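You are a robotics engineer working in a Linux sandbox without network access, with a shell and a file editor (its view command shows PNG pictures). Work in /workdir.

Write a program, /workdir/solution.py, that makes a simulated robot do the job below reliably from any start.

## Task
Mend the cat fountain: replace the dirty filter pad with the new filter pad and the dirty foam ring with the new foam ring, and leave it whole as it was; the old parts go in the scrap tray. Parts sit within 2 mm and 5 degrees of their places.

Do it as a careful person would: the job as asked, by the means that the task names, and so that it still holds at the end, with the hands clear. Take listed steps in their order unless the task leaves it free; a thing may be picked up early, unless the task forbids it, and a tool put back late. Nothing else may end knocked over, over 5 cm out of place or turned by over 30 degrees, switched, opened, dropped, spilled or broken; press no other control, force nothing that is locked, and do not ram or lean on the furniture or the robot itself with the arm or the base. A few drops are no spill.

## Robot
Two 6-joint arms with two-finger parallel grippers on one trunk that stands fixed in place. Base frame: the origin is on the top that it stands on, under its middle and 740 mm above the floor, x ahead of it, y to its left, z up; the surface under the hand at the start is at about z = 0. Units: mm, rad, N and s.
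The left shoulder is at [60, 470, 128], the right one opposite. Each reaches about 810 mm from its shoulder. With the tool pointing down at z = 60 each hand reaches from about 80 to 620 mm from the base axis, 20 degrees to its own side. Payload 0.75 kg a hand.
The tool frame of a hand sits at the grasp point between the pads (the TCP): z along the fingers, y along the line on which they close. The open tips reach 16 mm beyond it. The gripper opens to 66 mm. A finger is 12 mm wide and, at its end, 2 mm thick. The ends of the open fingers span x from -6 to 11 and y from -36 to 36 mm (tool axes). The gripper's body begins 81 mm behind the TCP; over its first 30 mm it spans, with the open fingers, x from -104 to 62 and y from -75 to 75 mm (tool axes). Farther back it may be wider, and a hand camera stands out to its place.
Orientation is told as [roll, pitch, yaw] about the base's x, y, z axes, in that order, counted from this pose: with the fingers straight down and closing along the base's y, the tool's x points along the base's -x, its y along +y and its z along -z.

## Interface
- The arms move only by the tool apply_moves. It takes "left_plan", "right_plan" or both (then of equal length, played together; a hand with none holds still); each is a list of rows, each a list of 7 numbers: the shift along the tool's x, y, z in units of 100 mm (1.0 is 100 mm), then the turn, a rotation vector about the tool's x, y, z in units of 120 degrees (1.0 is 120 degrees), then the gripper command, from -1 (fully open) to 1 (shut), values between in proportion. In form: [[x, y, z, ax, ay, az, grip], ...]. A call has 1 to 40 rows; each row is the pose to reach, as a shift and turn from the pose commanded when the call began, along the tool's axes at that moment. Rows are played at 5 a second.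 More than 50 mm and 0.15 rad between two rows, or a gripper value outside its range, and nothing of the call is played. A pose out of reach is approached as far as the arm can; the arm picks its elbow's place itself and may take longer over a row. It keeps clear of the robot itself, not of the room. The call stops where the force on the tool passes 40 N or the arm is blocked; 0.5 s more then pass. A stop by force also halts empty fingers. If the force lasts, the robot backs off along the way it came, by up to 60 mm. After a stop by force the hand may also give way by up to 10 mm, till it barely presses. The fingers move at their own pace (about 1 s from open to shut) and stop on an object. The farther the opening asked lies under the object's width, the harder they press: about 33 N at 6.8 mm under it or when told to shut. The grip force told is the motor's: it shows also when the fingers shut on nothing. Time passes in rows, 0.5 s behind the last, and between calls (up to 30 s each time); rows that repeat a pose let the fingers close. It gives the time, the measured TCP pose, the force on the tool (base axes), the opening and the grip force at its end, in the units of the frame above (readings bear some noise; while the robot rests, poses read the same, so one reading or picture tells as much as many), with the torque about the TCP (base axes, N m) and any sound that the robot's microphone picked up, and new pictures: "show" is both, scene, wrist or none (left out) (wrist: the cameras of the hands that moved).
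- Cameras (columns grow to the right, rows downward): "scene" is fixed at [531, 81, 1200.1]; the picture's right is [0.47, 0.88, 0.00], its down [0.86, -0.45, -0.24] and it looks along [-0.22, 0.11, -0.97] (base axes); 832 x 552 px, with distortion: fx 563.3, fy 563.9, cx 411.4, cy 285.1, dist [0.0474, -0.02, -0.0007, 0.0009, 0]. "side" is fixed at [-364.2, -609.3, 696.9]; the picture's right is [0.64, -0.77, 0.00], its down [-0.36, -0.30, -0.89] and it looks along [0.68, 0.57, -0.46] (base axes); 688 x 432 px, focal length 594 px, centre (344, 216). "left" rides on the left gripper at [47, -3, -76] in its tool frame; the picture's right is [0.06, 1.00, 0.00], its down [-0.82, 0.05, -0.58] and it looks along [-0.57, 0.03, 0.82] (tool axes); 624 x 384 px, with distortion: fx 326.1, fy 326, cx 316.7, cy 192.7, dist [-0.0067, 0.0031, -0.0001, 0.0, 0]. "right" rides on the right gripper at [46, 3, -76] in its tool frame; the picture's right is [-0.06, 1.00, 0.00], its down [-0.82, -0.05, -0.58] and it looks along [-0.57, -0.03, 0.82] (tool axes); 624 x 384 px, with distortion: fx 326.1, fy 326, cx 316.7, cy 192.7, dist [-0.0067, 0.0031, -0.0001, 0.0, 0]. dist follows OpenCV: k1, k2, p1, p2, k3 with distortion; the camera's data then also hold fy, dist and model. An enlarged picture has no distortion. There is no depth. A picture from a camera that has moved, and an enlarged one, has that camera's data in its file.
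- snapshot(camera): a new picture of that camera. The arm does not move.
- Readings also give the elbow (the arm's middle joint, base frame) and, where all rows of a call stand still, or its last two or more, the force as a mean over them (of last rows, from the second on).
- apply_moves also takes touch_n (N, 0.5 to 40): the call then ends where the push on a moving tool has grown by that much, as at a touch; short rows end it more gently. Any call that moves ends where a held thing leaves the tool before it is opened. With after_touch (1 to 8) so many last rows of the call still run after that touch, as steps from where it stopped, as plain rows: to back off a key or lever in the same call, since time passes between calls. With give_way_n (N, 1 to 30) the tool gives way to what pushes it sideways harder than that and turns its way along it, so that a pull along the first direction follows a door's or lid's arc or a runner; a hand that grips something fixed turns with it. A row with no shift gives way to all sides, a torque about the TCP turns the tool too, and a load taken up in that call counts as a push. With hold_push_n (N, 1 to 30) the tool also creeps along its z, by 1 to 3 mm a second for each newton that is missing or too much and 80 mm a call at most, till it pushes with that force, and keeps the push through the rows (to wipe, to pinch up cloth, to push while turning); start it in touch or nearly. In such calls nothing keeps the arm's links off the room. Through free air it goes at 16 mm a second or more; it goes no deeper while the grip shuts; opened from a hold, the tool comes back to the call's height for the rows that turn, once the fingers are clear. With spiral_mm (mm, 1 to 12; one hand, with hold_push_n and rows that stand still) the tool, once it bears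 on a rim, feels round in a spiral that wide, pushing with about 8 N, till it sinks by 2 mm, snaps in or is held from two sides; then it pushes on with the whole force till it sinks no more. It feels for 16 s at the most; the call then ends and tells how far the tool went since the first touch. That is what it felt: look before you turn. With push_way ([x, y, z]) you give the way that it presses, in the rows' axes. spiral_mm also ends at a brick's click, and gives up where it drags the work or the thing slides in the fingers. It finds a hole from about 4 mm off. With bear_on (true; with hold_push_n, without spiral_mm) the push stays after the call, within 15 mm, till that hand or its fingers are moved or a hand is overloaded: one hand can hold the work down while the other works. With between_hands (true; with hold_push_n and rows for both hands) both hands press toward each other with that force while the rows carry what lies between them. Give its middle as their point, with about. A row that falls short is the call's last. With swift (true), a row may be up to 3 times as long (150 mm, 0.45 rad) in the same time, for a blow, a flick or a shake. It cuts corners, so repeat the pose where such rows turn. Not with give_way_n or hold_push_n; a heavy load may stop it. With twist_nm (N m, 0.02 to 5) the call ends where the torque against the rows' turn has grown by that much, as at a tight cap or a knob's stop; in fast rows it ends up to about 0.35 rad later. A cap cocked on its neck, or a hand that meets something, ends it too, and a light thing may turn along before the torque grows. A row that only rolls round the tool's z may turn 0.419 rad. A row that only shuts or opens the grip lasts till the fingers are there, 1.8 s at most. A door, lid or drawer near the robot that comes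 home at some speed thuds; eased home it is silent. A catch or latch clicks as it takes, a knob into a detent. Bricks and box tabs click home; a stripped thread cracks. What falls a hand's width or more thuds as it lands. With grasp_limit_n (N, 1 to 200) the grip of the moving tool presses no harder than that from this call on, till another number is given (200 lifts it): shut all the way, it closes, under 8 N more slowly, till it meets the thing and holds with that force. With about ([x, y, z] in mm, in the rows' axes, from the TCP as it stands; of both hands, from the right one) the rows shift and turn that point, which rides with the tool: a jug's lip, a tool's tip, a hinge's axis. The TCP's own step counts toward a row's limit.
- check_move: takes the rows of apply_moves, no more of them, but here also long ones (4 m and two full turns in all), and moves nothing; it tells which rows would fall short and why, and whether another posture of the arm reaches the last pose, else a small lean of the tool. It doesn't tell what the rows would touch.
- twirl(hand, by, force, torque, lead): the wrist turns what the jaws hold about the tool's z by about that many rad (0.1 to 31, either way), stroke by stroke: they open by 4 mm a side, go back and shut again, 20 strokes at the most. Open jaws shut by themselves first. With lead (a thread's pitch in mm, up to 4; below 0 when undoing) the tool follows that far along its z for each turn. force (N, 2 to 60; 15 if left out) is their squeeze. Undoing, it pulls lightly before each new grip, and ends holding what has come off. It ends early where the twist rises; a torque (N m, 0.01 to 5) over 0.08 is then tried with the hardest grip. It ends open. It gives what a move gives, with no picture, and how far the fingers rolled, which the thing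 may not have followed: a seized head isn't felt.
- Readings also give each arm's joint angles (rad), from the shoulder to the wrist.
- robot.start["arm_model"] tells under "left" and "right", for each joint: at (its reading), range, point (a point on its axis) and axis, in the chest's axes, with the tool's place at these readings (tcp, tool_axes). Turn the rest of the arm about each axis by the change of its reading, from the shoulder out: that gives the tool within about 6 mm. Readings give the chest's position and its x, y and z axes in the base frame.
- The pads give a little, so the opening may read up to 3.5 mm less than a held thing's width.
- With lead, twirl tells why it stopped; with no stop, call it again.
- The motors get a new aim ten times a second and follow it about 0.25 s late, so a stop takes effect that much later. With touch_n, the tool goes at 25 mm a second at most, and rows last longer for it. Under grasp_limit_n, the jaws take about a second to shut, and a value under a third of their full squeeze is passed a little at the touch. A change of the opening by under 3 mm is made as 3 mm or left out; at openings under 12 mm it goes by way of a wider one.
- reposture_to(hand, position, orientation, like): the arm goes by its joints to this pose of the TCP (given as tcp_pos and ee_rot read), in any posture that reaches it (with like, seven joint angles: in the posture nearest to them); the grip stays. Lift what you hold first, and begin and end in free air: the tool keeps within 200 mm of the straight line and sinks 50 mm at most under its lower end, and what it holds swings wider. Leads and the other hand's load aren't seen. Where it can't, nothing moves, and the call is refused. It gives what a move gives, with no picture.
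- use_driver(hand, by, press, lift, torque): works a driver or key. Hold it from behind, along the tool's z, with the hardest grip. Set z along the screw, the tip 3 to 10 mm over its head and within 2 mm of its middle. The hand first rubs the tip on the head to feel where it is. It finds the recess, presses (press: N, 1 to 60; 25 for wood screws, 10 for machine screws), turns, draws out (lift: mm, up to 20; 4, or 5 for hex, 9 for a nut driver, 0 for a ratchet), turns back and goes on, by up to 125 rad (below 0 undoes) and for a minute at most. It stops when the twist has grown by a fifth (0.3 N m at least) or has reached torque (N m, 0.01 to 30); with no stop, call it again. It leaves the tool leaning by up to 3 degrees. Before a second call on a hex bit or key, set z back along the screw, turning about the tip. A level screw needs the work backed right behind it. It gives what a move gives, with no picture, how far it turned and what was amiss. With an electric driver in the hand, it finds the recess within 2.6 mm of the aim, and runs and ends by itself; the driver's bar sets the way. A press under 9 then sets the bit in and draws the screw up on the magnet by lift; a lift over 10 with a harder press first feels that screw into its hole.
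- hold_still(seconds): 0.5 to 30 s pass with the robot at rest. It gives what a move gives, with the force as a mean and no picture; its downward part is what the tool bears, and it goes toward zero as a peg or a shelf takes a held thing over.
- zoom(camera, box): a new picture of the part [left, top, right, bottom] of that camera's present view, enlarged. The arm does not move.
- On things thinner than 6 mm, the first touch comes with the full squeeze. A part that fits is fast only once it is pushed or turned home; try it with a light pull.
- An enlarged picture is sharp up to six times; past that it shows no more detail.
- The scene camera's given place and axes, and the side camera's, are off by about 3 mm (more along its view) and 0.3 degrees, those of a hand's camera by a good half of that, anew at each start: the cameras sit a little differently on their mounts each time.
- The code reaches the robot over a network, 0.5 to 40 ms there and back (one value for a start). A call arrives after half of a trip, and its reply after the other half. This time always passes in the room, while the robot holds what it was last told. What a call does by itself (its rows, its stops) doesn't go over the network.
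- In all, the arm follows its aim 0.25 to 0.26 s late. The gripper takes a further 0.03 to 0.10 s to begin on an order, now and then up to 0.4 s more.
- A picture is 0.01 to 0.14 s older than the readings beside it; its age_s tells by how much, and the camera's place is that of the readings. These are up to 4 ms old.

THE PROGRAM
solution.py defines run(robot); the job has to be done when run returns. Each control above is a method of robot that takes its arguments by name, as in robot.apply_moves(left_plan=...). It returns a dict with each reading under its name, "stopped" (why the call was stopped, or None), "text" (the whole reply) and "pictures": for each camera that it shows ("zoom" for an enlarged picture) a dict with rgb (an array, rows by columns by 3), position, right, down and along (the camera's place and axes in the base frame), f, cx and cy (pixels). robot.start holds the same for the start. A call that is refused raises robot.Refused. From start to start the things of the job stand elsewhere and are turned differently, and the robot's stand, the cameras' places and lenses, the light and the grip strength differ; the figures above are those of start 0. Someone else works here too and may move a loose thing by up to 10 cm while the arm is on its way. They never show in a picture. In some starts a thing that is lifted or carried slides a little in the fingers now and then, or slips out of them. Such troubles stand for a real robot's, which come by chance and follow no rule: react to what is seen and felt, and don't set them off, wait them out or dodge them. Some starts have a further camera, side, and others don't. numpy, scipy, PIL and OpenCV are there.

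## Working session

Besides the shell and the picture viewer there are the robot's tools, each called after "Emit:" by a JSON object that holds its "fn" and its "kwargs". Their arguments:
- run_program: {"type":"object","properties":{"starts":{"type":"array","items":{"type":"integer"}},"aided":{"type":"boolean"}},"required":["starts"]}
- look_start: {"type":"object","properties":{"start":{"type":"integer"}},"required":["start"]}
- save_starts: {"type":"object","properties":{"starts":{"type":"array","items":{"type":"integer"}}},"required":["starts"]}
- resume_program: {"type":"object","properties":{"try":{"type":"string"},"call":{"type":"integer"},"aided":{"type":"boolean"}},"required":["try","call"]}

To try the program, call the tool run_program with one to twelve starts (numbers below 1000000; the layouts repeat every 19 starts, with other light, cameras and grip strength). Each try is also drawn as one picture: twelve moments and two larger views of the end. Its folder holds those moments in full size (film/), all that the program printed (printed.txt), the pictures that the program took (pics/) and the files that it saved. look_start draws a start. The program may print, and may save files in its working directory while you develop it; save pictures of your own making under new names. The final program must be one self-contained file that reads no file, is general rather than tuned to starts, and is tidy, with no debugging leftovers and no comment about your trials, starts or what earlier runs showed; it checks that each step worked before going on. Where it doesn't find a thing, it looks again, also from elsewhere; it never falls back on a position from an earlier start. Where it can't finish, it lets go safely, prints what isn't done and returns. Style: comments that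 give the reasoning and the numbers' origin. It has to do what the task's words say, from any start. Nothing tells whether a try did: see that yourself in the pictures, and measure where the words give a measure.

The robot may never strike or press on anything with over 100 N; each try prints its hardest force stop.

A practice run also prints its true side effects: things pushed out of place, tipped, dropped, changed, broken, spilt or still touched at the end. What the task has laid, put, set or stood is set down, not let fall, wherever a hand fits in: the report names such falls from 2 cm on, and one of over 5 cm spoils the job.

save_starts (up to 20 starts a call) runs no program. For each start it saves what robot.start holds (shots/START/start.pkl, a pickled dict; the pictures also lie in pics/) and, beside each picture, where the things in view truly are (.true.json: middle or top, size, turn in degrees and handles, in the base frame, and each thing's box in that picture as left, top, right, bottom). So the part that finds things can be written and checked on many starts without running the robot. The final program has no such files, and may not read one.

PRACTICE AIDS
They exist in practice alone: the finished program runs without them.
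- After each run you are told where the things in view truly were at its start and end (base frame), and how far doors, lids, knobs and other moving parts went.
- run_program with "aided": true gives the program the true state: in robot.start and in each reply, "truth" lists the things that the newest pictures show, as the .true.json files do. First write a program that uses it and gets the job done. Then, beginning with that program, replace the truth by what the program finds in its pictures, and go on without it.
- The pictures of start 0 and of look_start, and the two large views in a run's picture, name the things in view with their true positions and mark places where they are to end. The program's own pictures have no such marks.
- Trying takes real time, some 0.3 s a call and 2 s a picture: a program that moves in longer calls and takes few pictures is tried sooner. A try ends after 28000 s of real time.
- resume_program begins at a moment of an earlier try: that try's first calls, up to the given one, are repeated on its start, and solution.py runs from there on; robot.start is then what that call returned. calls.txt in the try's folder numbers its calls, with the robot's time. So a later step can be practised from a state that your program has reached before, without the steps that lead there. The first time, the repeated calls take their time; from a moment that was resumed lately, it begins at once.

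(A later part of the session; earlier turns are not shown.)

```bash
cd /workdir && cat src/35_parts.py src/50_table.py
```

```text
# ---------------------------------------------------------------- the things of the job
# All sizes are in mm and were measured by fitting these shapes to pictures from many sides.

TUBE_TOP = 138.0        # everything is threaded on the pump's riser tube, whose top is chamfered

BOWL = Shape([(0, 0), (76, 0), (84.7, 79), (83.7, 79.7), (80.7, 79.7), (79.7, 79), (79.5, 64), (74, 64), (70, 6),
              (15, 6), (15, 41.7), (6, 41.7), (6, 134), (4.3, TUBE_TOP), (0, TUBE_TOP)],
             [(83.7, 78.7, 1.3), (80.7, 78.7, -1.3), (73.9, 64), (6, 41.7), (4.3, TUBE_TOP)], [(6, 41.7, 134)])
RING = Shape([(16.3, 0), (25.5, 0), (25.5, 26), (16.3, 26)],
             [(25.5, 0), (25.5, 26), (16.3, 26), (16.3, 0)], [(25.5, 0, 26)])
CAGE = Shape([(27, 0), (29.8, 0), (29.8, 37.2), (12, 37.2), (12, 50.6), (7, 50.6), (7, 35), (27, 35)],
             [(29.8, 0), (29.8, 37.2), (12, 37.2), (12, 50.6), (7, 50.6)], [(29.8, 0, 37.2), (12, 37.2, 50.6)])
DOME = Shape([(78, 0), (78, 6), (85, 6), (85, 8), (20, 30.5), (14, 30.5), (14, 48), (7, 48), (7, 28)],
             [(85, 8), (20, 30.5), (14, 48), (7, 48)], [(14, 30.5, 48)])


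def holder_shape():
    """White on white shows badly, so the three rings of holes in its floor do much of the work."""
    rim, along = circle(2, 3, 6)
    holes = [repeated((rim + [radius, 0, 0], along), count) for radius, count in ((28, 12), (44.3, 24), (60.7, 24))]
    return Shape([(7, 0), (77.4, 0), (77.4, 9.2), (74.3, 9.2), (74.3, 3), (13.5, 3), (13.5, 32.3), (12, 34), (7, 34)],
                 [(77.4, 0), (77.4, 9.2), (74.3, 9.2), (13.5, 32.3), (7, 34)], [(13.5, 3, 32.3)],
                 joined(holes), 30 * DEG)


def pad_shape(spoke, rim):
    """Half a spoke's width and the rim's inner radius as they show: against white, their flanks add to them."""
    sides = joined([segment((24, y, 7.5), (63, y, 7.5), 10) for y in (spoke, -spoke)])
    return Shape([(14.3, 0), (69, 0), (69, 7.5), (rim, 7.5), (rim, 7), (20.9, 7), (20.9, 20.5), (14.3, 20.5)],
                 [(69, 0), (69, 7.5), (rim, 7.5), (20.9, 7), (20.9, 20.5), (14.3, 20.5)], (),
                 repeated(sides, 6), 60 * DEG)


def flower_shape():
    """Six petals of radius 12.7, 14.3 from the axis, round a knob; the notches between them lie on the y axis."""
    points, tangents = circle(12.7, 27, 48)
    free = points[:, 0] > 12.7 * math.cos(60 * DEG)
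    return Shape([(0, 0), (11.5, 0), (11.5, 18), (23, 22), (23, 26.5), (9, 22.4), (9, 29.8), (0, 33)],
                 [(9, 29.8), (9, 22.4), (11.5, 0), (6.5, 0)], [(11.5, 0, 18)],
                 repeated((points[free] + [14.3, 0, 0], tangents[free]), 6), 60 * DEG, thickness=5.5)


TRAY_HALF, TRAY_FLOOR = np.array([125.0, 85.0]), 4.0


class TrayShape(Shape):
    """250 by 170 and 30 high, with x along it. Its edges leave out the round corners and the label on its long side."""

    def __init__(self):
        rim = [segment((-100, 85, 30), (-50, 85, 30), 20), segment((50, 85, 30), (100, 85, 30), 20),
               segment((125, 60, 30), (125, -60, 30), 40)]
        super().__init__(marks=repeated(joined(rim), 2), period=math.pi)
        x, y = np.mgrid[-125:126:2.5, -85:86:2.5].reshape(2, -1)
        self.skin = np.column_stack([x, y, np.where((np.abs(x) > 121) | (np.abs(y) > 81), 30, 0)])
        self.radius, self.height = 125, 30

    def edges(self, eye):
        """Its outline: the rim or, for a wall that is seen from outside, where that curves in, 22 mm lower."""
        points, tangents = self.marks
        outside = np.cross(tangents, eye - points)[:, 2] > 0
        return points - np.outer(outside, 22 * UP), tangents


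FIRM = 15.0             # N: a grip that holds the steel dome well and spares the plastic parts

_labels = itertools.count()


class Thing:
    """pose: where it was last seen. label: names that stay in one place, for the arms' calibration. roughness: how
    far off its fitted pose may be because its shape is not known exactly."""

    def __init__(self, name, shape, roughness=spread(0.15, 0.3, 0.1)):
        self.name, self.shape, self.roughness = name, shape, roughness
        self.pose, self.label = None, None
        self.blends_in = False      # in this light it has passed for the table, as the pale bowl may
        self.touched()

    def touched(self):
        self.label = next(_labels)

    def shown(self, view):
        """The picture as it is searched for this thing."""
        return view

    def looks_right(self, view, pose):
        return True

    def turned_like(self, pose, earlier):
        """Its marks tell its turn only within their period; the rest is known from how it was moved."""
        change, period = earlier.yaw - pose.yaw, self.shape.period
        return pose.spun(period * round(change / period) if period else change)


class Tray(Thing):
    def __init__(self):
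        super().__init__("scrap tray", TrayShape(), spread(2, 10, 3))

    def shown(self, view):
        """The edges of its floor would pass for its rim, so only its outline is left."""
        return view.reds()


class Part(Thing):
    """seat: the height of its foot in the fountain.
    hold: the height at which it is gripped and its width there. foot_hold: the same for a part that may land on its
        head. notches: if it has to be gripped across its y axis, the turn after which that is the same again.
    gates: heights of its foot at which it enters a close fit on the way down.
    patch: (radius, height) of a surface that tells by its colour whether it is a dirty one.
    lean, leeway: of the hand that takes it in or out. force: of the grip, in N.
    empty: fingers that come closer than this hold at most what runs through the part."""

    def __init__(self, name, shape, seat, hold, gates, foot_hold=None, notches=None, patch=None, dirty=False,
                 lean=0.0, leeway=15 * DEG, force=FIRM, empty=15):
        super().__init__(name, shape)
        self.seat, self.gates, self.patch, self.dirty = seat, gates, patch, dirty
        self.hold, self.foot_hold, self.notches = hold, foot_hold, notches
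        self.pinch, self.width = hold
        self.lean, self.leeway, self.force, self.empty = lean, leeway, force, empty
        self.home_yaw = None        # its turn in the fountain at the start
        self.lost_at = None         # its last known pose, until it is found again

    def falls(self):
        """The tilts at which it may lie after a fall, in groups, the likely ones first (degrees)."""
        return [(0,), (12, 24, 36), (55, 72, 90)] + ([(180,), (110, 135, 160)] if self.foot_hold else [])

    def on_its_head(self):
        return bool(self.foot_hold) and self.pose.tilt > 110 * DEG

    def grasp(self, yaw, lean):
        """The pose of a hand that grips the part where it lies; lean counts from the part's own axis."""
        axes = turn_between(UP, self.pose.R[:, 2] * (-1 if self.on_its_head() else 1)) @ hand_axes(yaw, lean)
        return Pose(self.pose.at(self.pinch) - axes @ PINCH, axes)

    def goes_in(self, grip):
        """Whether a hand that holds it so stays clear of the tube and the bowl down to the seat."""
        axis, slide = grip.R[:, 2], grip.at(self.pinch) - PINCH
        return abs(lean_of(grip) - self.lean) < self.leeway and slide @ axis < 6 and norm(np.cross(slide, axis)) < 5

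    def looks_right(self, view, pose):
        """Old and new parts differ in colour alone: (R - B) / (R + B) is about 0.2 on the old ones' brown and -0.4 on
        the new ones' blue."""
        if self.patch is None:
            return True
        pixels = view.project(pose.carry(circle(*self.patch, 40)[0]))
        pixels = pixels[view.shows(pixels)]
        if len(pixels) < 5:
            return True
        red, _, blue = view.sample(view.rgb, pixels).astype(float).T
        return (np.median((red - blue) / (red + blue + 1)) > -0.1) == self.dirty


def ring_part(name, dirty):
    # The tube stands 95 mm above the ring and would hit the body of an upright hand, 81 mm behind the TCP. Leaning by
    # 26 degrees lets it pass on the far side while the camera clears the bowl's rim, down to 5 mm below this pinch.
    # The new ring's foam is soft and has to stay round enough to go over the pump's neck: it gets the lightest grip.
    return Part(name, RING, 17, (23, 51), (TUBE_TOP, 42), patch=(21, 26), dirty=dirty, lean=26 * DEG, leeway=4 * DEG,
                force=FIRM if dirty else 1.0)


def pad_part(name, dirty):
    shape = pad_shape(1.25, 66) if dirty else pad_shape(1.7, 65.4)
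    return Part(name, shape, 67.5, (17.5, 42), (TUBE_TOP, 98), patch=(17.6, 20.5), dirty=dirty, empty=33)


# ---------------------------------------------------------------- the table

def disc(radius):
    return cv2.getStructuringElement(cv2.MORPH_ELLIPSE, (2 * int(radius) + 1,) * 2)


def is_table(red, green, blue):
    """Neither the bowl's turquoise nor the dirty parts' brown."""
    return is_green(red, green, blue) & (green > np.maximum(red, blue))


def is_tray(red, green, blue):
    return (red > 1.8 * np.maximum(green, blue)) & (red > 35)


class Table:
    """A map of the top in cells of 5 mm: where it has been seen bare, and how high things stand on it."""

    CELL = 5.0
    CORNER = np.array([-200.0, -700.0])

    def __init__(self, shoulders):
        self.points = np.stack(np.mgrid[-200:760:self.CELL, -700:900:self.CELL, 0:1], -1)[:, :, 0]
        self.bare = np.zeros(self.points.shape[:2], bool)
        self.open = np.zeros_like(self.bare)        # bare from above; a hand's camera also sees under the leaflet
        self.light = np.zeros_like(self.bare)       # seen from above as something else, but not as the black robot
        self.fixed = np.zeros(self.bare.shape, np.float32)
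        # The trunk with its foot, and each arm's base with its plate, as (middle, radius, height).
        stands = [((0, 0), 55, 110), ((0, 0), 30, 600)]
        stands += [(shoulder, *size) for shoulder in shoulders for size in ((100, 25), (65, 200))]
        for middle, radius, height in stands:
            self.fixed = np.maximum(self.fixed, height * (self.distances(middle) < radius), dtype=np.float32)

    def distances(self, point):
        return np.linalg.norm(self.points[..., :2] - np.asarray(point)[:2], axis=-1)

    def cells(self, points):
        index = np.round((np.asarray(points)[..., :2] - self.CORNER) / self.CELL).astype(int)
        index = np.clip(index, 0, np.array(self.bare.shape) - 1)
        return index[..., 0], index[..., 1]

    def colours(self, view, z=0.0):
        """The picture laid flat on the level z: red, green, blue, and where it shows anything."""
        points = self.points + z * UP
        pixels = view.project(points)
        rays = points - view.camera.p
        steep = -rays[..., 2] > 0.45 * np.linalg.norm(rays, axis=-1)
        shown = view.shows(pixels) & steep & (rays @ view.camera.R[:, 2] > 0)
        return (*np.moveaxis(view.sample(cv2.blur(view.rgb, (3, 3)), pixels).astype(float), -1, 0), shown)

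    def take_in(self, view):
        red, green, blue, shown = self.colours(view)
        bare = cv2.morphologyEx((is_table(red, green, blue) & shown).astype(np.uint8), cv2.MORPH_OPEN, disc(2)) > 0
        self.bare |= bare
        if view.joints is None:
            self.open |= bare
            self.light |= shown & (red + green + blue > 220)

    def lies_under(self, thing):
        under = np.zeros(self.bare.shape, np.uint8)
        under[self.cells(thing.pose.carry(thing.shape.skin))] = 1
        under = cv2.dilate(under, disc(4)) > 0
        self.bare |= under
        self.open |= under

    def block(self, point):
        """Something unknown was met here."""
        self.fixed = np.maximum(self.fixed, 40 * (self.distances(point) < 30), dtype=np.float32)

    def heights(self, things, margin):
        """How high things stand, each grown sideways by margin mm."""
        # A large light patch ahead is the leaflet: it leans back, rising by 1.8 mm a mm to 265.
        patch = (self.light & ~self.open & (self.points[..., 0] > 150)).astype(np.uint8)
        patch = cv2.morphologyEx(patch, cv2.MORPH_CLOSE, disc(3))
        patch = cv2.dilate(patch & cv2.dilate(cv2.erode(patch, disc(6)), disc(10)), disc(1))
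        heights = np.maximum(self.fixed, patch * np.minimum(1.8 * self.CELL * np.cumsum(patch, axis=0), 270),
                             dtype=np.float32)
        for thing in things:
            points = thing.pose.carry(thing.shape.skin)
            np.maximum.at(heights, self.cells(points), points[:, 2])
        return cv2.dilate(heights, disc(margin / self.CELL))

    def clearance(self, points, heights):
        """The least height of these points above what stands beneath them."""
        return float((points[:, 2] - heights[self.cells(points)]).min())

    def room(self, things):
        """For each cell, the radius of the bare circle round it."""
        free = self.bare & (self.heights(things, 0) == 0)
        for thing in things:
            free[self.cells(thing.pose.carry(thing.shape.skin))] = False
        return self.CELL * cv2.distanceTransform(np.pad(free, 1).astype(np.uint8), cv2.DIST_L2, 5)[1:-1, 1:-1]

    def tray_in(self, view):
        """A first guess at the tray's pose: where its rim takes in the most red and the least table. That also works
        when only part of it shows."""
        *colours, shown = self.colours(view, 25)
        votes = shown * (is_tray(*colours).astype(np.float32) - is_table(*colours))
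        around, guesses = np.moveaxis(np.mgrid[-150:151:self.CELL, -150:151:self.CELL], 0, -1), []
        for yaw in np.arange(0, 180, 3) * DEG:
            inside = (np.abs(around @ turn_z(yaw)[:2, :2]) < TRAY_HALF).all(-1)
            sums = cv2.filter2D(votes, -1, inside.astype(np.float32), borderType=cv2.BORDER_CONSTANT)
            guesses.append((sums.max(), standing(self.points.reshape(-1, 3)[sums.argmax()], 0, yaw)))
        return max(guesses, key=lambda guess: guess[0])[1]

    def strangers(self, view, things):
        """The middles of patches where the top was bare and now is not, and that neither these things nor the black
        robot explain. The ring, the smallest, covers 50 cells."""
        red, green, blue, shown = self.colours(view)
        covered, eye = np.zeros(shown.shape, np.uint8), view.camera.p
        for thing in things:
            rays = thing.pose.carry(thing.shape.skin) - eye
            covered[self.cells(eye - rays * eye[2] / rays[:, 2:])] = 1
        patch = shown & self.open & ~is_table(red, green, blue) & (np.maximum(red, blue) > 75)
        patch &= cv2.dilate(covered, disc(3)) == 0
        _, _, sizes, middles = cv2.connectedComponentsWithStats(patch.astype(np.uint8))
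        return list(self.CORNER + self.CELL * middles[1:, ::-1][sizes[1:, cv2.CC_STAT_AREA] > 20])

    def tiles(self, view):
        """The size and the middles of tiles so small that within one a thing's image only shifts."""
        size = 0.1 * view.camera.p[2]
        return size, np.stack(np.mgrid[-150:700:size, -600:900:size, 0:1], -1).reshape(-1, 3)
```

```bash
cd /workdir && cat src/40_arm.py
```

```text
# ---------------------------------------------------------------- the arms
# Link sizes and ranges are those of robot.start["arm_model"], written as one chain that serves both arms:
# base about z, shoulder and elbow about y, wrist about x, y and x.

UPPER_ARM = np.array([59.55, 0.0, 300.0])
FOREARM, WRIST = 300.0, 199.7
WRIST_TO_TOOL = np.array([[0.0, 0, 1], [0, 1, 0], [-1, 0, 0]])
LOWEST = np.array([-2.95, -1.75, -1.2, -2.9, 0.15, -2.9])       # the ranges, less a margin; the elbow never quite
HIGHEST = np.array([2.95, 1.17, 1.48, 2.9, 2.14, 2.9])          # straightens, and the wrist stays bent
FULL_OPENING = 66.0
PINCH = np.array([2.5, 0.0, 8.0])       # the middle of the fingertips' flat faces, in the tool's frame

# A finger as the hand's camera shows it, with y counted from its gripping face: the hulls of its blade and its
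# carriage, and three edges near its tip.
FINGER_HULLS = [[(-2.5, 0, 16), (8, 0, 16), (8, 4.5, 16), (-2.5, 4.5, 16), (19, 5, -33), (19, 24, -33), (-27, 6, -58),
                 (-27, 26, -58), (19, 6, -58), (19, 26, -58)],
                list(itertools.product((-27, 27), (13, 42), (-50, -62))) + [(19, 10, -35), (19, 24, -35)]]
FINGER_EDGES = [((-2, 0.2, 15), (-14, 3.4, -20), 20), ((-1, 0.15, 16), (7, 0.15, 16), 6),
                ((7.85, 4.5, 15.3), (15.15, 18, -19), 20)]


def on_both_fingers(points, opening):
    points = np.array(points, float) + [0, opening / 2, 0]
    return points, points * [1, -1, 1]


def chain(q):
    """The tool's place (from the shoulder) and axes at the angles q; q may be an array of postures."""
    upper = turn_z(q[..., 0]) @ turn_y(q[..., 1])
    fore = upper @ turn_y(q[..., 2])
    hand = fore @ turn_x(q[..., 3]) @ turn_y(q[..., 4]) @ turn_x(q[..., 5])
    return upper @ UPPER_ARM + FOREARM * fore[..., 0] + WRIST * hand[..., 0], hand @ WRIST_TO_TOOL


def unchain(pose):
    """The angles that put the tool at this pose (from the shoulder), elbow up. Too far a pose gives a straight arm."""
    wrist = pose.at(-WRIST)
    upper, span = norm(UPPER_ARM), norm(wrist)
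    lift = math.atan2(wrist[2], math.hypot(wrist[0], wrist[1]))
    at_shoulder = math.acos(np.clip((upper ** 2 + span ** 2 - FOREARM ** 2) / (2 * upper * span), -1, 1))
    at_wrist = math.acos(np.clip((FOREARM ** 2 + span ** 2 - upper ** 2) / (2 * FOREARM * span), -1, 1))
    base, fore = math.atan2(wrist[1], wrist[0]), at_wrist - lift
    shoulder = math.atan2(UPPER_ARM[2], UPPER_ARM[0]) - lift - at_shoulder
    rest = (turn_z(base) @ turn_y(fore)).T @ pose.R @ WRIST_TO_TOOL.T
    return np.array([base, shoulder, fore - shoulder, math.atan2(rest[1, 0], -rest[2, 0]),
                     math.acos(np.clip(rest[0, 0], -1, 1)), math.atan2(rest[0, 1], rest[0, 2])])


def hand_axes(yaw, lean=0.0):
    """The fingers point down, and by lean toward yaw; the camera is then on the near side."""
    return turn_z(yaw) @ turn_y(-lean) @ TOOL_DOWN


def lean_of(grip):
    """How far the hand leans while the part that it holds so is upright."""
    return math.atan2(-grip.R[0, 2], -grip.R[2, 2])


class Calibration:
    """The hand truly lies several degrees from where it is read. Errors in the joints' zeros and in the seats of the
    base and the tool explain that to about 0.3 mm. They are solved from all that the hand's camera has seen: each
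    thing stands upright at a known height, and stays in one place as long as it bears the same label."""

    DOUBT = np.r_[np.array([2, 1, 1, 4, 4, 3]) * DEG, 6, 6, 4, 0.6 * DEG, 0.6 * DEG, 3, 3, 4, [0.4 * DEG] * 3]
    MISFIT = 30         # a true sighting adds about 5 to the sum of squares

    def __init__(self, shoulder):
        self.shoulder = shoulder
        self.errors = np.zeros(len(self.DOUBT))
        self.records = []       # (joints, the thing's pose in the tool's frame, whitening, label, height)
        self.anchors = {}       # label: its place as known beforehand; that ties the arm's frame to the scene's
        self.places = {}        # label: solved place
        self.cost = 0.0

    def frames(self, errors):
        return (Pose(self.shoulder + errors[6:9], turn([errors[9], errors[10], 0])),
                Pose(errors[11:14], turn(errors[14:])))

    def tool(self, q):
        base, seat = self.frames(self.errors)
        return base * Pose(*chain(q + self.errors[:6])) * seat

    def joints(self, tool):
        base, seat = self.frames(self.errors)
        return unchain(base.inverse() * tool * seat.inverse()) - self.errors[:6]

    def add(self, q, seen, thing, height):
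        """Takes the sighting in, unless it contradicts the earlier ones. Tells whether it did."""
        doubt = np.linalg.inv(seen.weight + np.diag(1 / spread(100, 100, 50, 50) ** 2)) + np.diag(thing.roughness ** 2)
        whitening = np.linalg.cholesky(np.linalg.inv(doubt[:5, :5])).T
        record = (q, self.tool(q).inverse() * seen.pose, whitening, thing.label, height)
        self.anchors.setdefault(thing.label, thing.pose.p[:2])
        attempts = [(self.records, self.places, self.cost)]
        if 0 < len(self.records) < 3:           # so few may be the ones at fault: then start afresh
            attempts.append(([], {}, 0.0))
        for records, places, cost in attempts:
            solved = self.solve(records + [record], {thing.label: seen.pose.p[:2], **places})
            if solved[2] < cost + self.MISFIT:
                self.records = records + [record]
                self.errors, self.places, self.cost = solved
                return True
        return False

    def solve(self, records, places):
        q, poses, whitening, labels, heights = zip(*records)
        q, whitening = np.array(q), np.array(whitening)
        names = list(places)
        which = np.array([names.index(label) for label in labels])
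        anchors = np.array([self.anchors[name] for name in names])
        feet, axes = np.array([pose.p for pose in poses]), np.array([pose.R[:, 2] for pose in poses])
        count = len(self.DOUBT)

        def misfits(unknowns):
            errors, spots = unknowns[:count] * self.DOUBT, unknowns[count:].reshape(-1, 2)
            base, seat = self.frames(errors)
            p, R = chain(q + errors[:6])
            foot = base.carry(p + np.einsum("nij,nj->ni", R, seat.carry(feet)))
            axis = np.einsum("nij,nj->ni", R, axes @ seat.R.T) @ base.R.T
            off = np.column_stack([foot[:, :2] - spots[which], foot[:, 2] - heights, -axis[:, 1], axis[:, 0]])
            # The scene camera is good to 4 mm. Its pull levels off, as the thing may have been moved since.
            pull = (spots - anchors) / 4
            pull /= np.sqrt(1 + (pull ** 2).sum(1, keepdims=True) / 12)
            return np.concatenate([np.einsum("nij,nj->ni", whitening, off).ravel(), unknowns[:count], pull.ravel()])

        unknowns = np.r_[self.errors / self.DOUBT, np.ravel(list(places.values()))]
        for _ in range(6):
            now = misfits(unknowns)
            slopes = np.column_stack([(misfits(unknowns + 1e-4 * unit) - now) / 1e-4
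                                      for unit in np.eye(len(unknowns))])
            step = np.linalg.solve(slopes.T @ slopes + 1e-4 * np.eye(len(unknowns)), -slopes.T @ now)
            unknowns += step
            if np.abs(step).max() < 0.02:
                break
        spots = unknowns[count:].reshape(-1, 2)
        return unknowns[:count] * self.DOUBT, dict(zip(names, spots)), float((misfits(unknowns) ** 2).sum())


class Link:
    """The robot, with its latest readings."""

    def __init__(self, robot):
        self.robot, self.readings = robot, robot.start
        self.gains = {camera: white_balance(picture) for camera, picture in robot.start["pictures"].items()}

    def call(self, control, **arguments):
        try:
            reply = getattr(self.robot, control)(**arguments)
        except self.robot.Refused as refusal:
            raise Setback(f"{control} was refused: {refusal}") from refusal
        if "left_tcp_pos" in reply:
            self.readings = reply
        return reply

    def first_picture(self, camera):
        return View(self.robot.start["pictures"][camera], self.gains[camera])

    def picture(self, camera):
        return View(self.call("snapshot", camera=camera)["pictures"][camera], self.gains[camera])

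    def enlarged(self, camera, box):
        return View(self.call("zoom", camera=camera, box=box)["pictures"]["zoom"], self.gains[camera])


def eased(length, stride):
    """Fractions of a way, one for each row: a brisk start and a slow arrival, since a joint that comes in fast
    overshoots into its friction band."""
    marks, left = [], length
    while left > 0.3:
        left -= min(stride, 4 + 1.5 * (length - left), 0.7 + 0.4 * left)
        marks.append(1 - max(left, 0) / length)
    return marks[:-1] + [1.0]


class Arm:
    """Moves the true hand. Friction leaves each joint short of its command by an angle that depends on the way it
    turns, so each command leads by that angle, which is learnt from the moves through free air."""

    BAND = np.array([0.15, 0.9, 0.3, 0.1, 0.2, 0.12]) * DEG     # typical half widths of the friction bands
    SAG = np.array([0.0, -0.5, -0.3, 0.0, 0.0, 0.0]) * DEG      # and their typical middles
    STILL = np.array([0.02, 0.08, 0.04, 0.04, 0.04, 0.1]) * DEG     # not worth moving for: 0.5 mm at the most

    def __init__(self, link, side):
        self.link, self.side = link, side
        start = link.robot.start
        self.shoulder = np.round(np.add(start["chest position"], start["arm_model"][side]["point"][1]))
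        self.calibration = Calibration(self.shoulder)
        self.lead = {1: self.SAG + self.BAND, -1: self.SAG - self.BAND}
        self.aim = self.joints()            # the posture that is commanded
        self.opening = FULL_OPENING
        self.held, self.grip = None, None   # the part in the fingers and its pose in the tool's frame
        self.mount = self.read_pose().inverse() * link.first_picture(side).camera      # in the tool's frame

    def reading(self, name):
        return np.array(self.link.readings[f"{self.side}_{name}"], float)

    def read_pose(self):
        return Pose(self.reading("tcp_pos"), Rotation.from_euler("xyz", self.reading("ee_rot")).as_matrix() @ TOOL_DOWN)

    def joints(self):
        return unchain(self.read_pose().moved(-self.shoulder))

    def pose(self):
        return self.calibration.tool(self.joints())

    def has_measured(self, thing):
        return thing.label in self.calibration.places

    def bearing(self, point):
        return math.atan2(point[1] - self.shoulder[1], point[0] - self.shoulder[0])

    def reaches(self, pose):
        q = self.calibration.joints(pose)
        # With the wrist nearer than 110 mm to the base's axis, the hand comes too close to its own arm.
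        return bool(np.all((q > LOWEST) & (q < HIGHEST))) and apart(pose.at(-WRIST), self.shoulder) > 110

    def take_command(self, aim):
        """Rows count from the commanded pose, which is not reported and creeps away from their sum. This call names
        it outright."""
        pose = Pose(*chain(aim)).moved(self.shoulder)
        self.link.call("reposture_to", hand=self.side, position=pose.p.tolist(),
                       orientation=Rotation.from_matrix(pose.R @ TOOL_DOWN).as_euler("xyz").tolist(),
                       like=self.reading("joint angles").tolist())
        self.aim = aim

    def plan(self, commands):
        """These postures as rows, in the form of a call's arguments."""
        origin, rows, last = Pose(*chain(self.aim)).inverse(), [], np.zeros(3)
        for q in commands:
            step = origin * Pose(*chain(q))
            vector = turn_vector(step.R)
            if norm(vector - last) > math.pi:       # past half a turn: go on the same way round
                vector -= 2 * math.pi * vector / norm(vector)
            rows.append(np.r_[step.p / 100, vector / (120 * DEG), 1 - 2 * self.opening / FULL_OPENING].tolist())
            last = vector
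        return {f"{self.side}_plan": rows}

    def can_follow(self, poses):
        """Only the robot knows how near it lets an arm come to its body."""
        reply = self.link.call("check_move", **self.plan([self.calibration.joints(pose) for pose in poses]))
        return "fall short" not in reply["text"]

    def play(self, commands, **options):
        """Sends postures in calls of 40 rows, none longer than the robot allows. Gives the reason if it stopped."""
        rows = []
        for last, q in zip([self.aim] + commands, commands):
            count = int(way_length(Pose(*chain(last)), Pose(*chain(q))) / 35) + 1
            rows.extend(np.linspace(last, q, count + 1)[1:])
        for first in range(0, len(rows), 40):
            batch = rows[first:first + 40]
            stopped = self.link.call("apply_moves", **self.plan(batch), **options)["stopped"]
            self.aim = self.joints() if stopped else batch[-1]
            if stopped:
                return stopped
        return None

    def follow(self, poses, trust):
        """Leads the hand through these poses, one a row. trust: the part of a miss that is laid to friction."""
        farthest = self.joints()
        lead = np.clip(self.aim - farthest, self.lead[-1], self.lead[1])
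        way, commands = np.zeros(6), []
        for pose in poses:
            q = self.calibration.joints(pose)
            gone = q - farthest
            moving = (np.abs(gone) > self.STILL) | (gone * way > 0)
            way[moving], farthest[moving] = np.sign(gone[moving]), q[moving]
            lead = np.select([way > 0, way < 0], [self.lead[1], self.lead[-1]], lead)
            commands.append(q + lead)
        stopped = self.play(commands + commands[-1:])
        if stopped:
            raise Setback(f"the {self.side} arm was stopped: {stopped}")
        self.learn(way, trust * np.clip(q - self.joints(), -self.BAND - 0.2 * DEG, self.BAND + 0.2 * DEG))

    def learn(self, way, short):
        """Part of a miss is laid to the band's width and part to its middle, which the other way shares."""
        for sign in (1, -1):
            self.lead[sign] = self.lead[sign] + np.select([way == sign, way == -sign], [1, 0.4]) * short
        middle = (self.lead[1] + self.lead[-1]) / 2
        half = np.clip((self.lead[1] - self.lead[-1]) / 2, 0.2 * self.BAND, 2.5 * self.BAND)
        self.lead = {1: middle + half, -1: middle - half}

    def along(self, corners, stride=20.0, trust=0.6):
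        """From where the hand is by way of these poses, at up to stride mm a row."""
        corners = [self.pose()] + corners
        marks = np.cumsum([0] + [way_length(a, b) + 1e-6 for a, b in zip(corners, corners[1:])])
        poses = []
        for part in np.interp(np.array(eased(marks[-1], stride)) * marks[-1], marks, range(len(corners))):
            leg = min(int(part), len(corners) - 2)
            poses.append(between(corners[leg], corners[leg + 1], part - leg))
        self.follow(poses, trust)

    def line(self, goal, stride=20.0, trust=0.6):
        self.along([goal], stride, trust)

    def settle(self, goal, point=PINCH, across=0.6, height=1.5):
        """Corrects until this point of the tool's frame is that near to where the goal has it."""
        for _ in range(6):
            off = self.pose().carry(point) - goal.carry(point)
            if norm(off[:2]) < across and abs(off[2]) < height:
                return
            self.line(goal)

    def set_fingers(self, opening, force=FIRM):
        """Gives the opening that the fingers come to."""
        self.opening = float(np.clip(opening, 0, FULL_OPENING))
        self.play([self.aim] * 2, grasp_limit_n=force)
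        return float(self.reading("width"))

    def look(self):
        """A picture from the hand, with the camera where it truly is and the fingers masked out."""
        view = self.link.picture(self.side)
        view.joints = self.joints()
        for hull in FINGER_HULLS:
            for corners in on_both_fingers(hull, self.reading("width")):
                local = self.mount.inverse().carry(corners)
                pixels = view.centre + view.focal * local[:, :2] / local[:, 2:]
                cv2.fillConvexPoly(view.hidden, cv2.convexHull(np.round(pixels).astype(np.int32)), 1)
        view.hidden = cv2.dilate(view.hidden, np.ones((7, 7), np.uint8))
        return self.placed(view)

    def placed(self, view):
        view.camera = self.calibration.tool(view.joints) * self.mount
        return view

    def find_fingers(self):
        """The camera sits up to 4 mm off on its mount. The open fingers in its picture tell how."""
        view = self.link.picture(self.side)
        view.camera = self.mount
        edges = [segment(a, b, count) for *ends, count in FINGER_EDGES for a, b in on_both_fingers(ends, FULL_OPENING)]
        seen = search(view, Model([(Shape(marks=joined(edges)), Pose())]), Pose(), spread(3, 3, 0.2, 0.2), 5,
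                      depths=(-4, -2, 0, 2, 4))
        if seen.share > 0.7:
            self.mount = seen.pose.inverse() * self.mount

    def skin(self, opening):
        """Points all over the hand and what it holds, in the tool's frame, for keeping clear of things. The fingers
        follow FINGER_HULLS; the body and the camera are as the gripper's data give them."""
        blade = [(x, y, 16 - back) for back in np.linspace(0, 74, 9)
                 for x in (-2.5 - 0.34 * back, 2.75, 8 + 0.22 * back) for y in (0, 4.5 + 0.4 * back)]
        carriage = list(itertools.product((-27, 0, 27), (13, 28, 42), (-50,)))
        body = itertools.product(np.linspace(-104, 62, 12), np.linspace(-75, 75, 11), (-81, -111))
        camera = itertools.product((47, 58, 70), (-15, 0, 15), (-74, -98))
        points = [*on_both_fingers(blade + carriage, opening), list(body), list(camera)]
        if self.held:
            points.append(self.grip.carry(self.held.shape.skin[::5]))
        return np.concatenate(points)

    def arc(self, start, goal, pull):
        """A way round the shoulder, drawn in by pull mm at its middle, as a function of 0 to 1."""
        ends = []
        for pose in (start, goal):
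            bearing, yaw = self.bearing(pose.p), Pose(R=pose.R @ TOOL_DOWN).yaw
            slant = turn_vector(turn_z(-yaw) @ pose.R @ TOOL_DOWN)
            ends.append(np.r_[bearing, apart(pose.p, self.shoulder), pose.p[2], bearing + wrap(yaw - bearing), slant])

        def pose_at(t):
            bearing, radius, z, yaw, *slant = ends[0] + t * (ends[1] - ends[0])
            place = self.shoulder + (radius - pull * math.sin(math.pi * t)) * heading(bearing)
            return Pose([place[0], place[1], z], turn_z(yaw) @ turn(slant) @ TOOL_DOWN)
        return pose_at
```

```bash
cd /workdir && cat src/55_world.py
```

```text
# ---------------------------------------------------------------- what is known of the things

SEEN = 0.57     # the least share of its edges that a thing shows when it is there; look-alikes stay under it
FEW = 40        # fewer edge points than this prove nothing


def is_found(seen):
    return seen.share > SEEN and seen.count > FEW


def triangulated(views, model, pose, doubt, reach=0):
    """The pose on which pictures from different sides agree, if it lies within reach mm of this one."""
    if reach:
        sightings = [search(view, model, pose, 2 * doubt, reach) for view in views]
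        pose = fused(filter(is_found, sightings), pose, 2 * doubt)
    return fused(filter(is_found, [fit(view, model, pose, doubt, 2.5) for view in views]), pose, doubt)


def support(views, model, pose):
    """How well all these pictures together bear the pose out. A look-alike fits from one side only."""
    shown = [len(model.visible_edges(view, pose)[0]) for view in views]
    found = [fit(view, model, pose, spread(0.5, 0.5, 0.5, 1), 0.8).count for view in views]
    return Sighting(pose, sum(found) / max(sum(shown), 1), sum(found) if sorted(found)[-2] > FEW / 2 else 0)


def is_solid(view, shape, pose):
    """In a grainy picture, edges turn up anywhere. A real part also hides the table or the tray behind it."""
    colours = view.sample(cv2.blur(view.rgb, (3, 3)), view.project(pose.carry(shape.skin))).astype(float).T
    return (is_table(*colours) | is_tray(*colours)).mean() < 0.6


def attitudes(tilts, step):
    """Axes that are tilted by these angles, to all sides, about step apart (degrees)."""
    sides = [np.arange(0, 1, 1 / max(1, round(360 * math.sin(tilt * DEG) / step))) for tilt in tilts]
    return [turn(tilt * DEG * heading(2 * math.pi * side)) for tilt, ring in zip(tilts, sides) for side in ring]


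def likeliest(view, model, poses, tile, keep):
    """Slides the model's image over a tile round each of these poses, and gives the best few that differ."""
    found = []
    for pose in poses:
        middle = pose.at(model.middle)
        if view.shows(view.project(middle), -0.5 * tile * view.scale(middle)):
            for spin in np.arange(3 if model.period else 1) / 3 * model.period:
                spun = pose.spun(spin)
                for score, ray in slid(view, model, spun, 0.75 * tile, 1):
                    there = view.camera.p + ray * (middle[2] - view.camera.p[2]) / min(ray[2], -0.05)
                    found.append((score, spun.moved(there - middle)))
    best = []
    for _, pose in sorted(found, key=lambda item: -item[0]):
        if len(best) < keep and all(norm(pose.at(50) - other.at(50)) > 15 for other in best):
            best.append(pose)
    return best


class World:
    def __init__(self, link, shoulders):
        self.link, self.table = link, Table(shoulders)
        self.bowl, self.tray = Thing("fountain", BOWL), Tray()
        self.old_ring, self.new_ring = ring_part("dirty foam ring", True), ring_part("new foam ring", False)
        self.old_pad, self.new_pad = pad_part("dirty filter pad", True), pad_part("new filter pad", False)
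        self.cage = Part("pump cage", CAGE, 11.7, (47, 24), (TUBE_TOP - 35, 43), foot_hold=(6, 60))
        self.holder = Part("filter holder", holder_shape(), 64, (24, 27), (TUBE_TOP, 80))
        self.dome = Part("steel dome", DOME, 74, (41, 28), (TUBE_TOP - 28, 80))
        self.flower = Part("flower spout", flower_shape(), 122, (23, 52), (TUBE_TOP,), foot_hold=(6, 23),
                           notches=60 * DEG)
        self.stack = [self.old_ring, self.cage, self.holder, self.old_pad, self.dome, self.flower]  # bottom first
        self.mended = [self.new_ring, self.cage, self.holder, self.new_pad, self.dome, self.flower]
        self.parts = self.stack + [self.new_ring, self.new_pad]

    # ------------------------------------------------------------ where things are

    def things(self, but=None):
        """All that has a known place; a part that is held or lost has none."""
        return [thing for thing in [self.bowl, self.tray] + self.parts if thing.pose and thing is not but]

    def heights(self, margin, but=None):
        return self.table.heights(self.things(but), margin)

    def in_tray(self, point, margin=0):
        return bool(self.tray.pose) and all(np.abs(self.tray.pose.inverse().carry(point)[:2]) < TRAY_HALF - margin)

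    def level(self, thing, point):
        """The height of the thing's foot when it stands properly at this point."""
        if thing in self.stack:
            return thing.seat
        return TRAY_FLOOR if thing in self.parts and self.in_tray(point) else 0.0

    def stands(self, part):
        """It stands on the table itself."""
        return bool(part.pose) and part not in self.stack and part.pose.tilt < 3 * DEG and abs(part.pose.p[2]) < 3

    def sits(self, part, pose=None):
        """It is within the 2 mm that are asked for; tube and seat then hold it upright within 4 degrees. The pad alone
        has more play than that, so 0.4 mm are kept for the error of measuring it. Under the dome, the tube's own place
        is known only to 1 mm."""
        pose = pose or part.pose
        limit = 3 if self.dome in self.stack else 1.6 if part is self.new_pad else 2
        return (part in self.stack and abs(pose.p[2] - part.seat) < 1.6 and pose.tilt < 8 * DEG
                and apart(pose.at(part.pinch), self.bowl.pose.p) < limit)

    def is_scrapped(self, part):
        """All of it is inside the tray's rim."""
        return bool(part.pose) and all(self.in_tray(point) for point in part.pose.carry(part.shape.skin[::7]))

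    def showing(self):
        """The fountain's parts from the top down, as far as any shows: the dome and the holder cover the rest."""
        parts = []
        for part in self.stack[::-1]:
            parts.append(part)
            if part in (self.dome, self.holder):
                break
        return parts

    def top(self):
        return self.stack[-1] if self.stack else self.bowl

    def fountain(self):
        """The bowl and the parts that show in it, as one body."""
        return [(BOWL, Pose())] + [(part.shape, Pose().raised(part.seat)) for part in self.showing()]

    def around(self, point, but=(), arm=None):
        """The (shape, pose) of all that may hide a thing at this point."""
        covered = [part for part in self.stack if part not in self.showing()]
        others = [(thing.shape, thing.pose) for thing in self.things()
                  if thing not in (self.tray, *covered, *but) and apart(thing.pose.p, point) < 200]
        return others + ([(arm.held.shape, arm.pose() * arm.grip)] if arm and arm.held else [])

    def model(self, thing, arm=None):
        return Model([(thing.shape, Pose())], self.around(thing.pose.p, [thing], arm))

    def stand(self, thing, xy, yaw):
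        """Enters the thing as upright at xy. The fountain takes its parts along."""
        pose = standing(xy, self.level(thing, np.r_[xy[:2], 0]), yaw)
        if thing.pose:
            pose = thing.turned_like(pose, thing.pose)
        for part in self.stack if thing is self.bowl else ():
            part.pose = part.pose.moved(pose.p - thing.pose.p) if part.pose else pose.raised(part.seat)
        thing.pose = pose

    def lose(self, part, last_pose):
        if part in self.stack:
            self.stack.remove(part)
        part.pose, part.lost_at = None, last_pose
        part.touched()

    # ------------------------------------------------------------ measuring from a hand

    def enter(self, arm, view, thing, seen, height):
        """Hands a sighting to the arm's calibration. If it does not fit, the thing has been moved; if it does not
        fit as a moved thing either, it does not stand upright at that height."""
        for _ in range(2):
            if arm.calibration.add(view.joints, seen, thing, height):
                for known in self.things():
                    if arm.has_measured(known):
                        self.stand(known, arm.calibration.places[known.label], known.pose.yaw)
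                arm.placed(view)
                return True
            thing.touched()
        return False

    def sight(self, arm, thing, reach=12, view=None):
        """Looks from the hand for the thing, within reach mm of its known place. Tells whether it is there."""
        view = view or arm.look()
        doubt, depths = spread(4, 2, 1.2), (0,)
        if len(arm.calibration.records) == 0:       # the hand may be 25 mm and 6 degrees from where it is read
            doubt, depths, reach = spread(15, 10, 6), (-15, 0, 15), 45
        elif len(arm.calibration.records) < 3 or thing.pose.tilt > DEG:
            doubt, depths, reach = spread(6, 5, 3), (-6, 0, 6), max(reach, 20)
        if thing is self.bowl or thing in self.stack:
            model = Model(self.fountain(), self.around(self.bowl.pose.p, [self.bowl] + self.stack, arm))
            seen = search(view, model, self.bowl.pose, doubt, reach, depths, spins=3)
            measured = is_found(seen) and self.sight_bowl(arm, view, model, seen.pose)
            if thing is self.bowl or len(self.model(thing, arm).visible_edges(view, thing.pose)[0]) < 2 * FEW:
                return measured             # from some places the hand sees the bowl, but not down into it
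            return self.sight_inside(arm, view, thing)
        guess = self.table.tray_in(view) if thing is self.tray else thing.pose
        seen = search(thing.shown(view), self.model(thing, arm), guess, doubt, reach, depths, spins=3)
        if not is_found(seen) or not thing.looks_right(view, seen.pose):
            return False
        if seen.pose.tilt < 15 * DEG and self.enter(arm, view, thing, seen, self.level(thing, seen.pose.p)):
            self.stand(thing, thing.pose.p, seen.pose.yaw)
        else:       # one picture tells the distance badly, but a fallen part that nearly touches the table lies on it
            gap, ray = seen.pose.carry(thing.shape.skin)[:, 2].min(), seen.pose.p - view.camera.p
            thing.pose = seen.pose.moved(-ray * gap / ray[2]) if gap < 5 else seen.pose
            thing.touched()
        return True

    def sight_bowl(self, arm, view, fountain, foot):
        """The parts may each sit 1 mm off the tube's axis, so the largest body that shows is fitted by itself."""
        body, height = (DOME, self.dome.seat) if self.dome in self.stack else (BOWL, 0)
        covers = [(shape, foot * place) for shape, place in fountain.bodies if shape is not body]
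        seen = fit(view, Model([(body, Pose())], covers + fountain.others), foot * Pose().raised(height),
                   spread(2, 2, 1.5), blur=2.5)
        return is_found(seen) and self.enter(arm, view, self.bowl, seen, height)

    def sight_inside(self, arm, view, part):
        """Measures the fountain's topmost part by itself."""
        scope = (spread(1.5, 0.3, 0.3), 4) if self.sits(part) else (spread(4, 4, 3), 14, (0, -6, 6))
        seen = search(view, self.model(part, arm), part.pose, *scope, spins=3)
        if is_found(seen):
            self.place_inside(part, seen.pose)
        return is_found(seen)

    def place_inside(self, part, pose):
        if self.sits(part, pose):
            self.stand(part, pose.at(part.pinch), pose.yaw)
        else:
            part.pose = pose

    def gauge(self, arm, part, views):
        """How high does the part really sit? One picture tells that only to 3 mm, several from different sides to
        under 1."""
        views, reach = [arm.placed(view) for view in views], 0 if self.sits(part) else 14
        self.place_inside(part, triangulated(views, self.model(part), part.pose, spread(3, 4, 4), reach))

    # ------------------------------------------------------------ finding things

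    def scene(self):
        view = self.link.picture("scene")
        self.table.take_in(view)
        return view

    def close_up(self, view, point, radius):
        """The scene enlarged round this point: three halves as wide as high, and sharp up to six times."""
        if view.joints is not None:
            return view
        half = max((radius + 25) * view.scale(point), view.height / 10) * np.array([1.5, 1.0])
        middle = np.clip(view.project(point), half, [view.width, view.height] - half)
        return self.link.enlarged("scene", np.r_[middle - half, middle + half].tolist())

    def missing(self, scene):
        """The things in whose place the table shows, farther in than the camera's error of 11 mm explains."""
        bare = is_table(*np.moveaxis(cv2.blur(scene.rgb, (3, 3)).astype(float), -1, 0))
        depth = cv2.distanceTransform(bare.astype(np.uint8), cv2.DIST_L2, 5)
        for thing in self.things():
            pixels = scene.project(thing.pose.carry(thing.shape.skin))
            pixels = pixels[scene.shows(pixels)]
            if thing not in self.stack and not thing.blends_in and len(pixels) > 20:
                if (scene.sample(depth, pixels) > 11 * scene.scale(thing.pose.p)).mean() > 0.04:
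                    yield thing

    def is_taken(self, point, thing):
        """Another thing is known to be there, and the picture shows that one."""
        return any(apart(other.pose.p, point) < other.shape.radius for other in self.things(but=thing)
                   if other is not self.tray and other not in self.stack)

    def discover(self, view, thing):
        """Searches the picture for the thing, standing upright, and enters its place. Tells whether it is there."""
        model = Model(self.fountain() if thing is self.bowl else [(thing.shape, Pose())])
        if thing is self.tray:
            guesses = [self.table.tray_in(view)]
        else:
            tile, points = self.table.tiles(view)
            poses = [Pose(point) for point in points if not thing.pose or apart(point, thing.pose.p) < 250]
            guesses = [guess for guess in likeliest(view, model, poses, tile, 8) if not self.is_taken(guess.p, thing)]
        for guess in guesses[:4]:
            close = self.close_up(view, guess.at(model.middle), thing.shape.radius)
            seen = search(thing.shown(close), model, guess, spread(8, 3, 0.5), 20, spins=4, tries=5)
            if is_found(seen) and thing.looks_right(close, seen.pose):
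                thing.touched()
                self.stand(thing, seen.pose.p, seen.pose.yaw)
                self.table.lies_under(thing)
                return True
        return False

    def resting_poses(self, part, points, tilts):
        """The part at these tilts over these points: on the table, on what stands there, and on the tube."""
        heights, middle = self.heights(0), part.shape.height / 2 * UP
        for axes in attitudes(tilts, 12 if part.shape.radius > 50 else 20):
            skin = (part.shape.skin[::5] - middle) @ axes.T
            for point in points:
                table, top = -skin[:, 2].min(), -self.table.clearance(skin + point, heights)
                for z in (table, top) if top > table + 10 else (table,):
                    yield Pose(point + z * UP - axes @ middle, axes)
            if axes[2, 2] > math.cos(25 * DEG):
                for z in np.arange(part.seat, TUBE_TOP, 10):
                    yield Pose(self.bowl.pose.at(z) + middle - axes @ middle, axes)

    def suspects(self, view, part, tilts, site, radius):
        """Poses within radius of the site at which the picture may show the fallen part, the best first."""
        tile, points = self.table.tiles(view)
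        poses = self.resting_poses(part, [point for point in points if apart(point, site) < radius], tilts)
        bodies = [(part.shape, Pose())]
        sightings = [search(view, Model(bodies, self.around(guess.p)), guess, spread(8, 8, 8, 20), 15, (-8, 0, 8), 2)
                     for guess in likeliest(view, Model(bodies), poses, tile, 8)]
        return [seen.pose for seen in sorted(sightings, key=lambda seen: -seen.merit)
                if is_found(seen) and part.looks_right(view, seen.pose) and is_solid(view, part.shape, seen.pose)]

    def trace(self, views, part, site, radius):
        """Searches pictures of one site for a fallen part, and enters its pose. Tells whether it is there."""
        best = Sighting(None)
        for tilts, view in itertools.product(part.falls(), views):
            for suspect in self.suspects(view, part, tilts, site, radius)[:3]:
                model = Model([(part.shape, Pose())], self.around(suspect.p))
                seen = support(views, model, triangulated(views, model, suspect, spread(4, 4, 4), 12))
                if is_found(seen) and seen.merit > best.merit and seen.pose.carry(part.shape.skin)[:, 2].min() > -6:
                    best = seen
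            if best.share > 0.82:
                break
        if best.pose:
            part.pose = part.turned_like(best.pose, part.lost_at)
            if apart(part.pose.at(part.pinch), self.bowl.pose.p) < 12 and part.pose.p[2] < TUBE_TOP:
                self.stack.append(part)
        return bool(best.pose)
```

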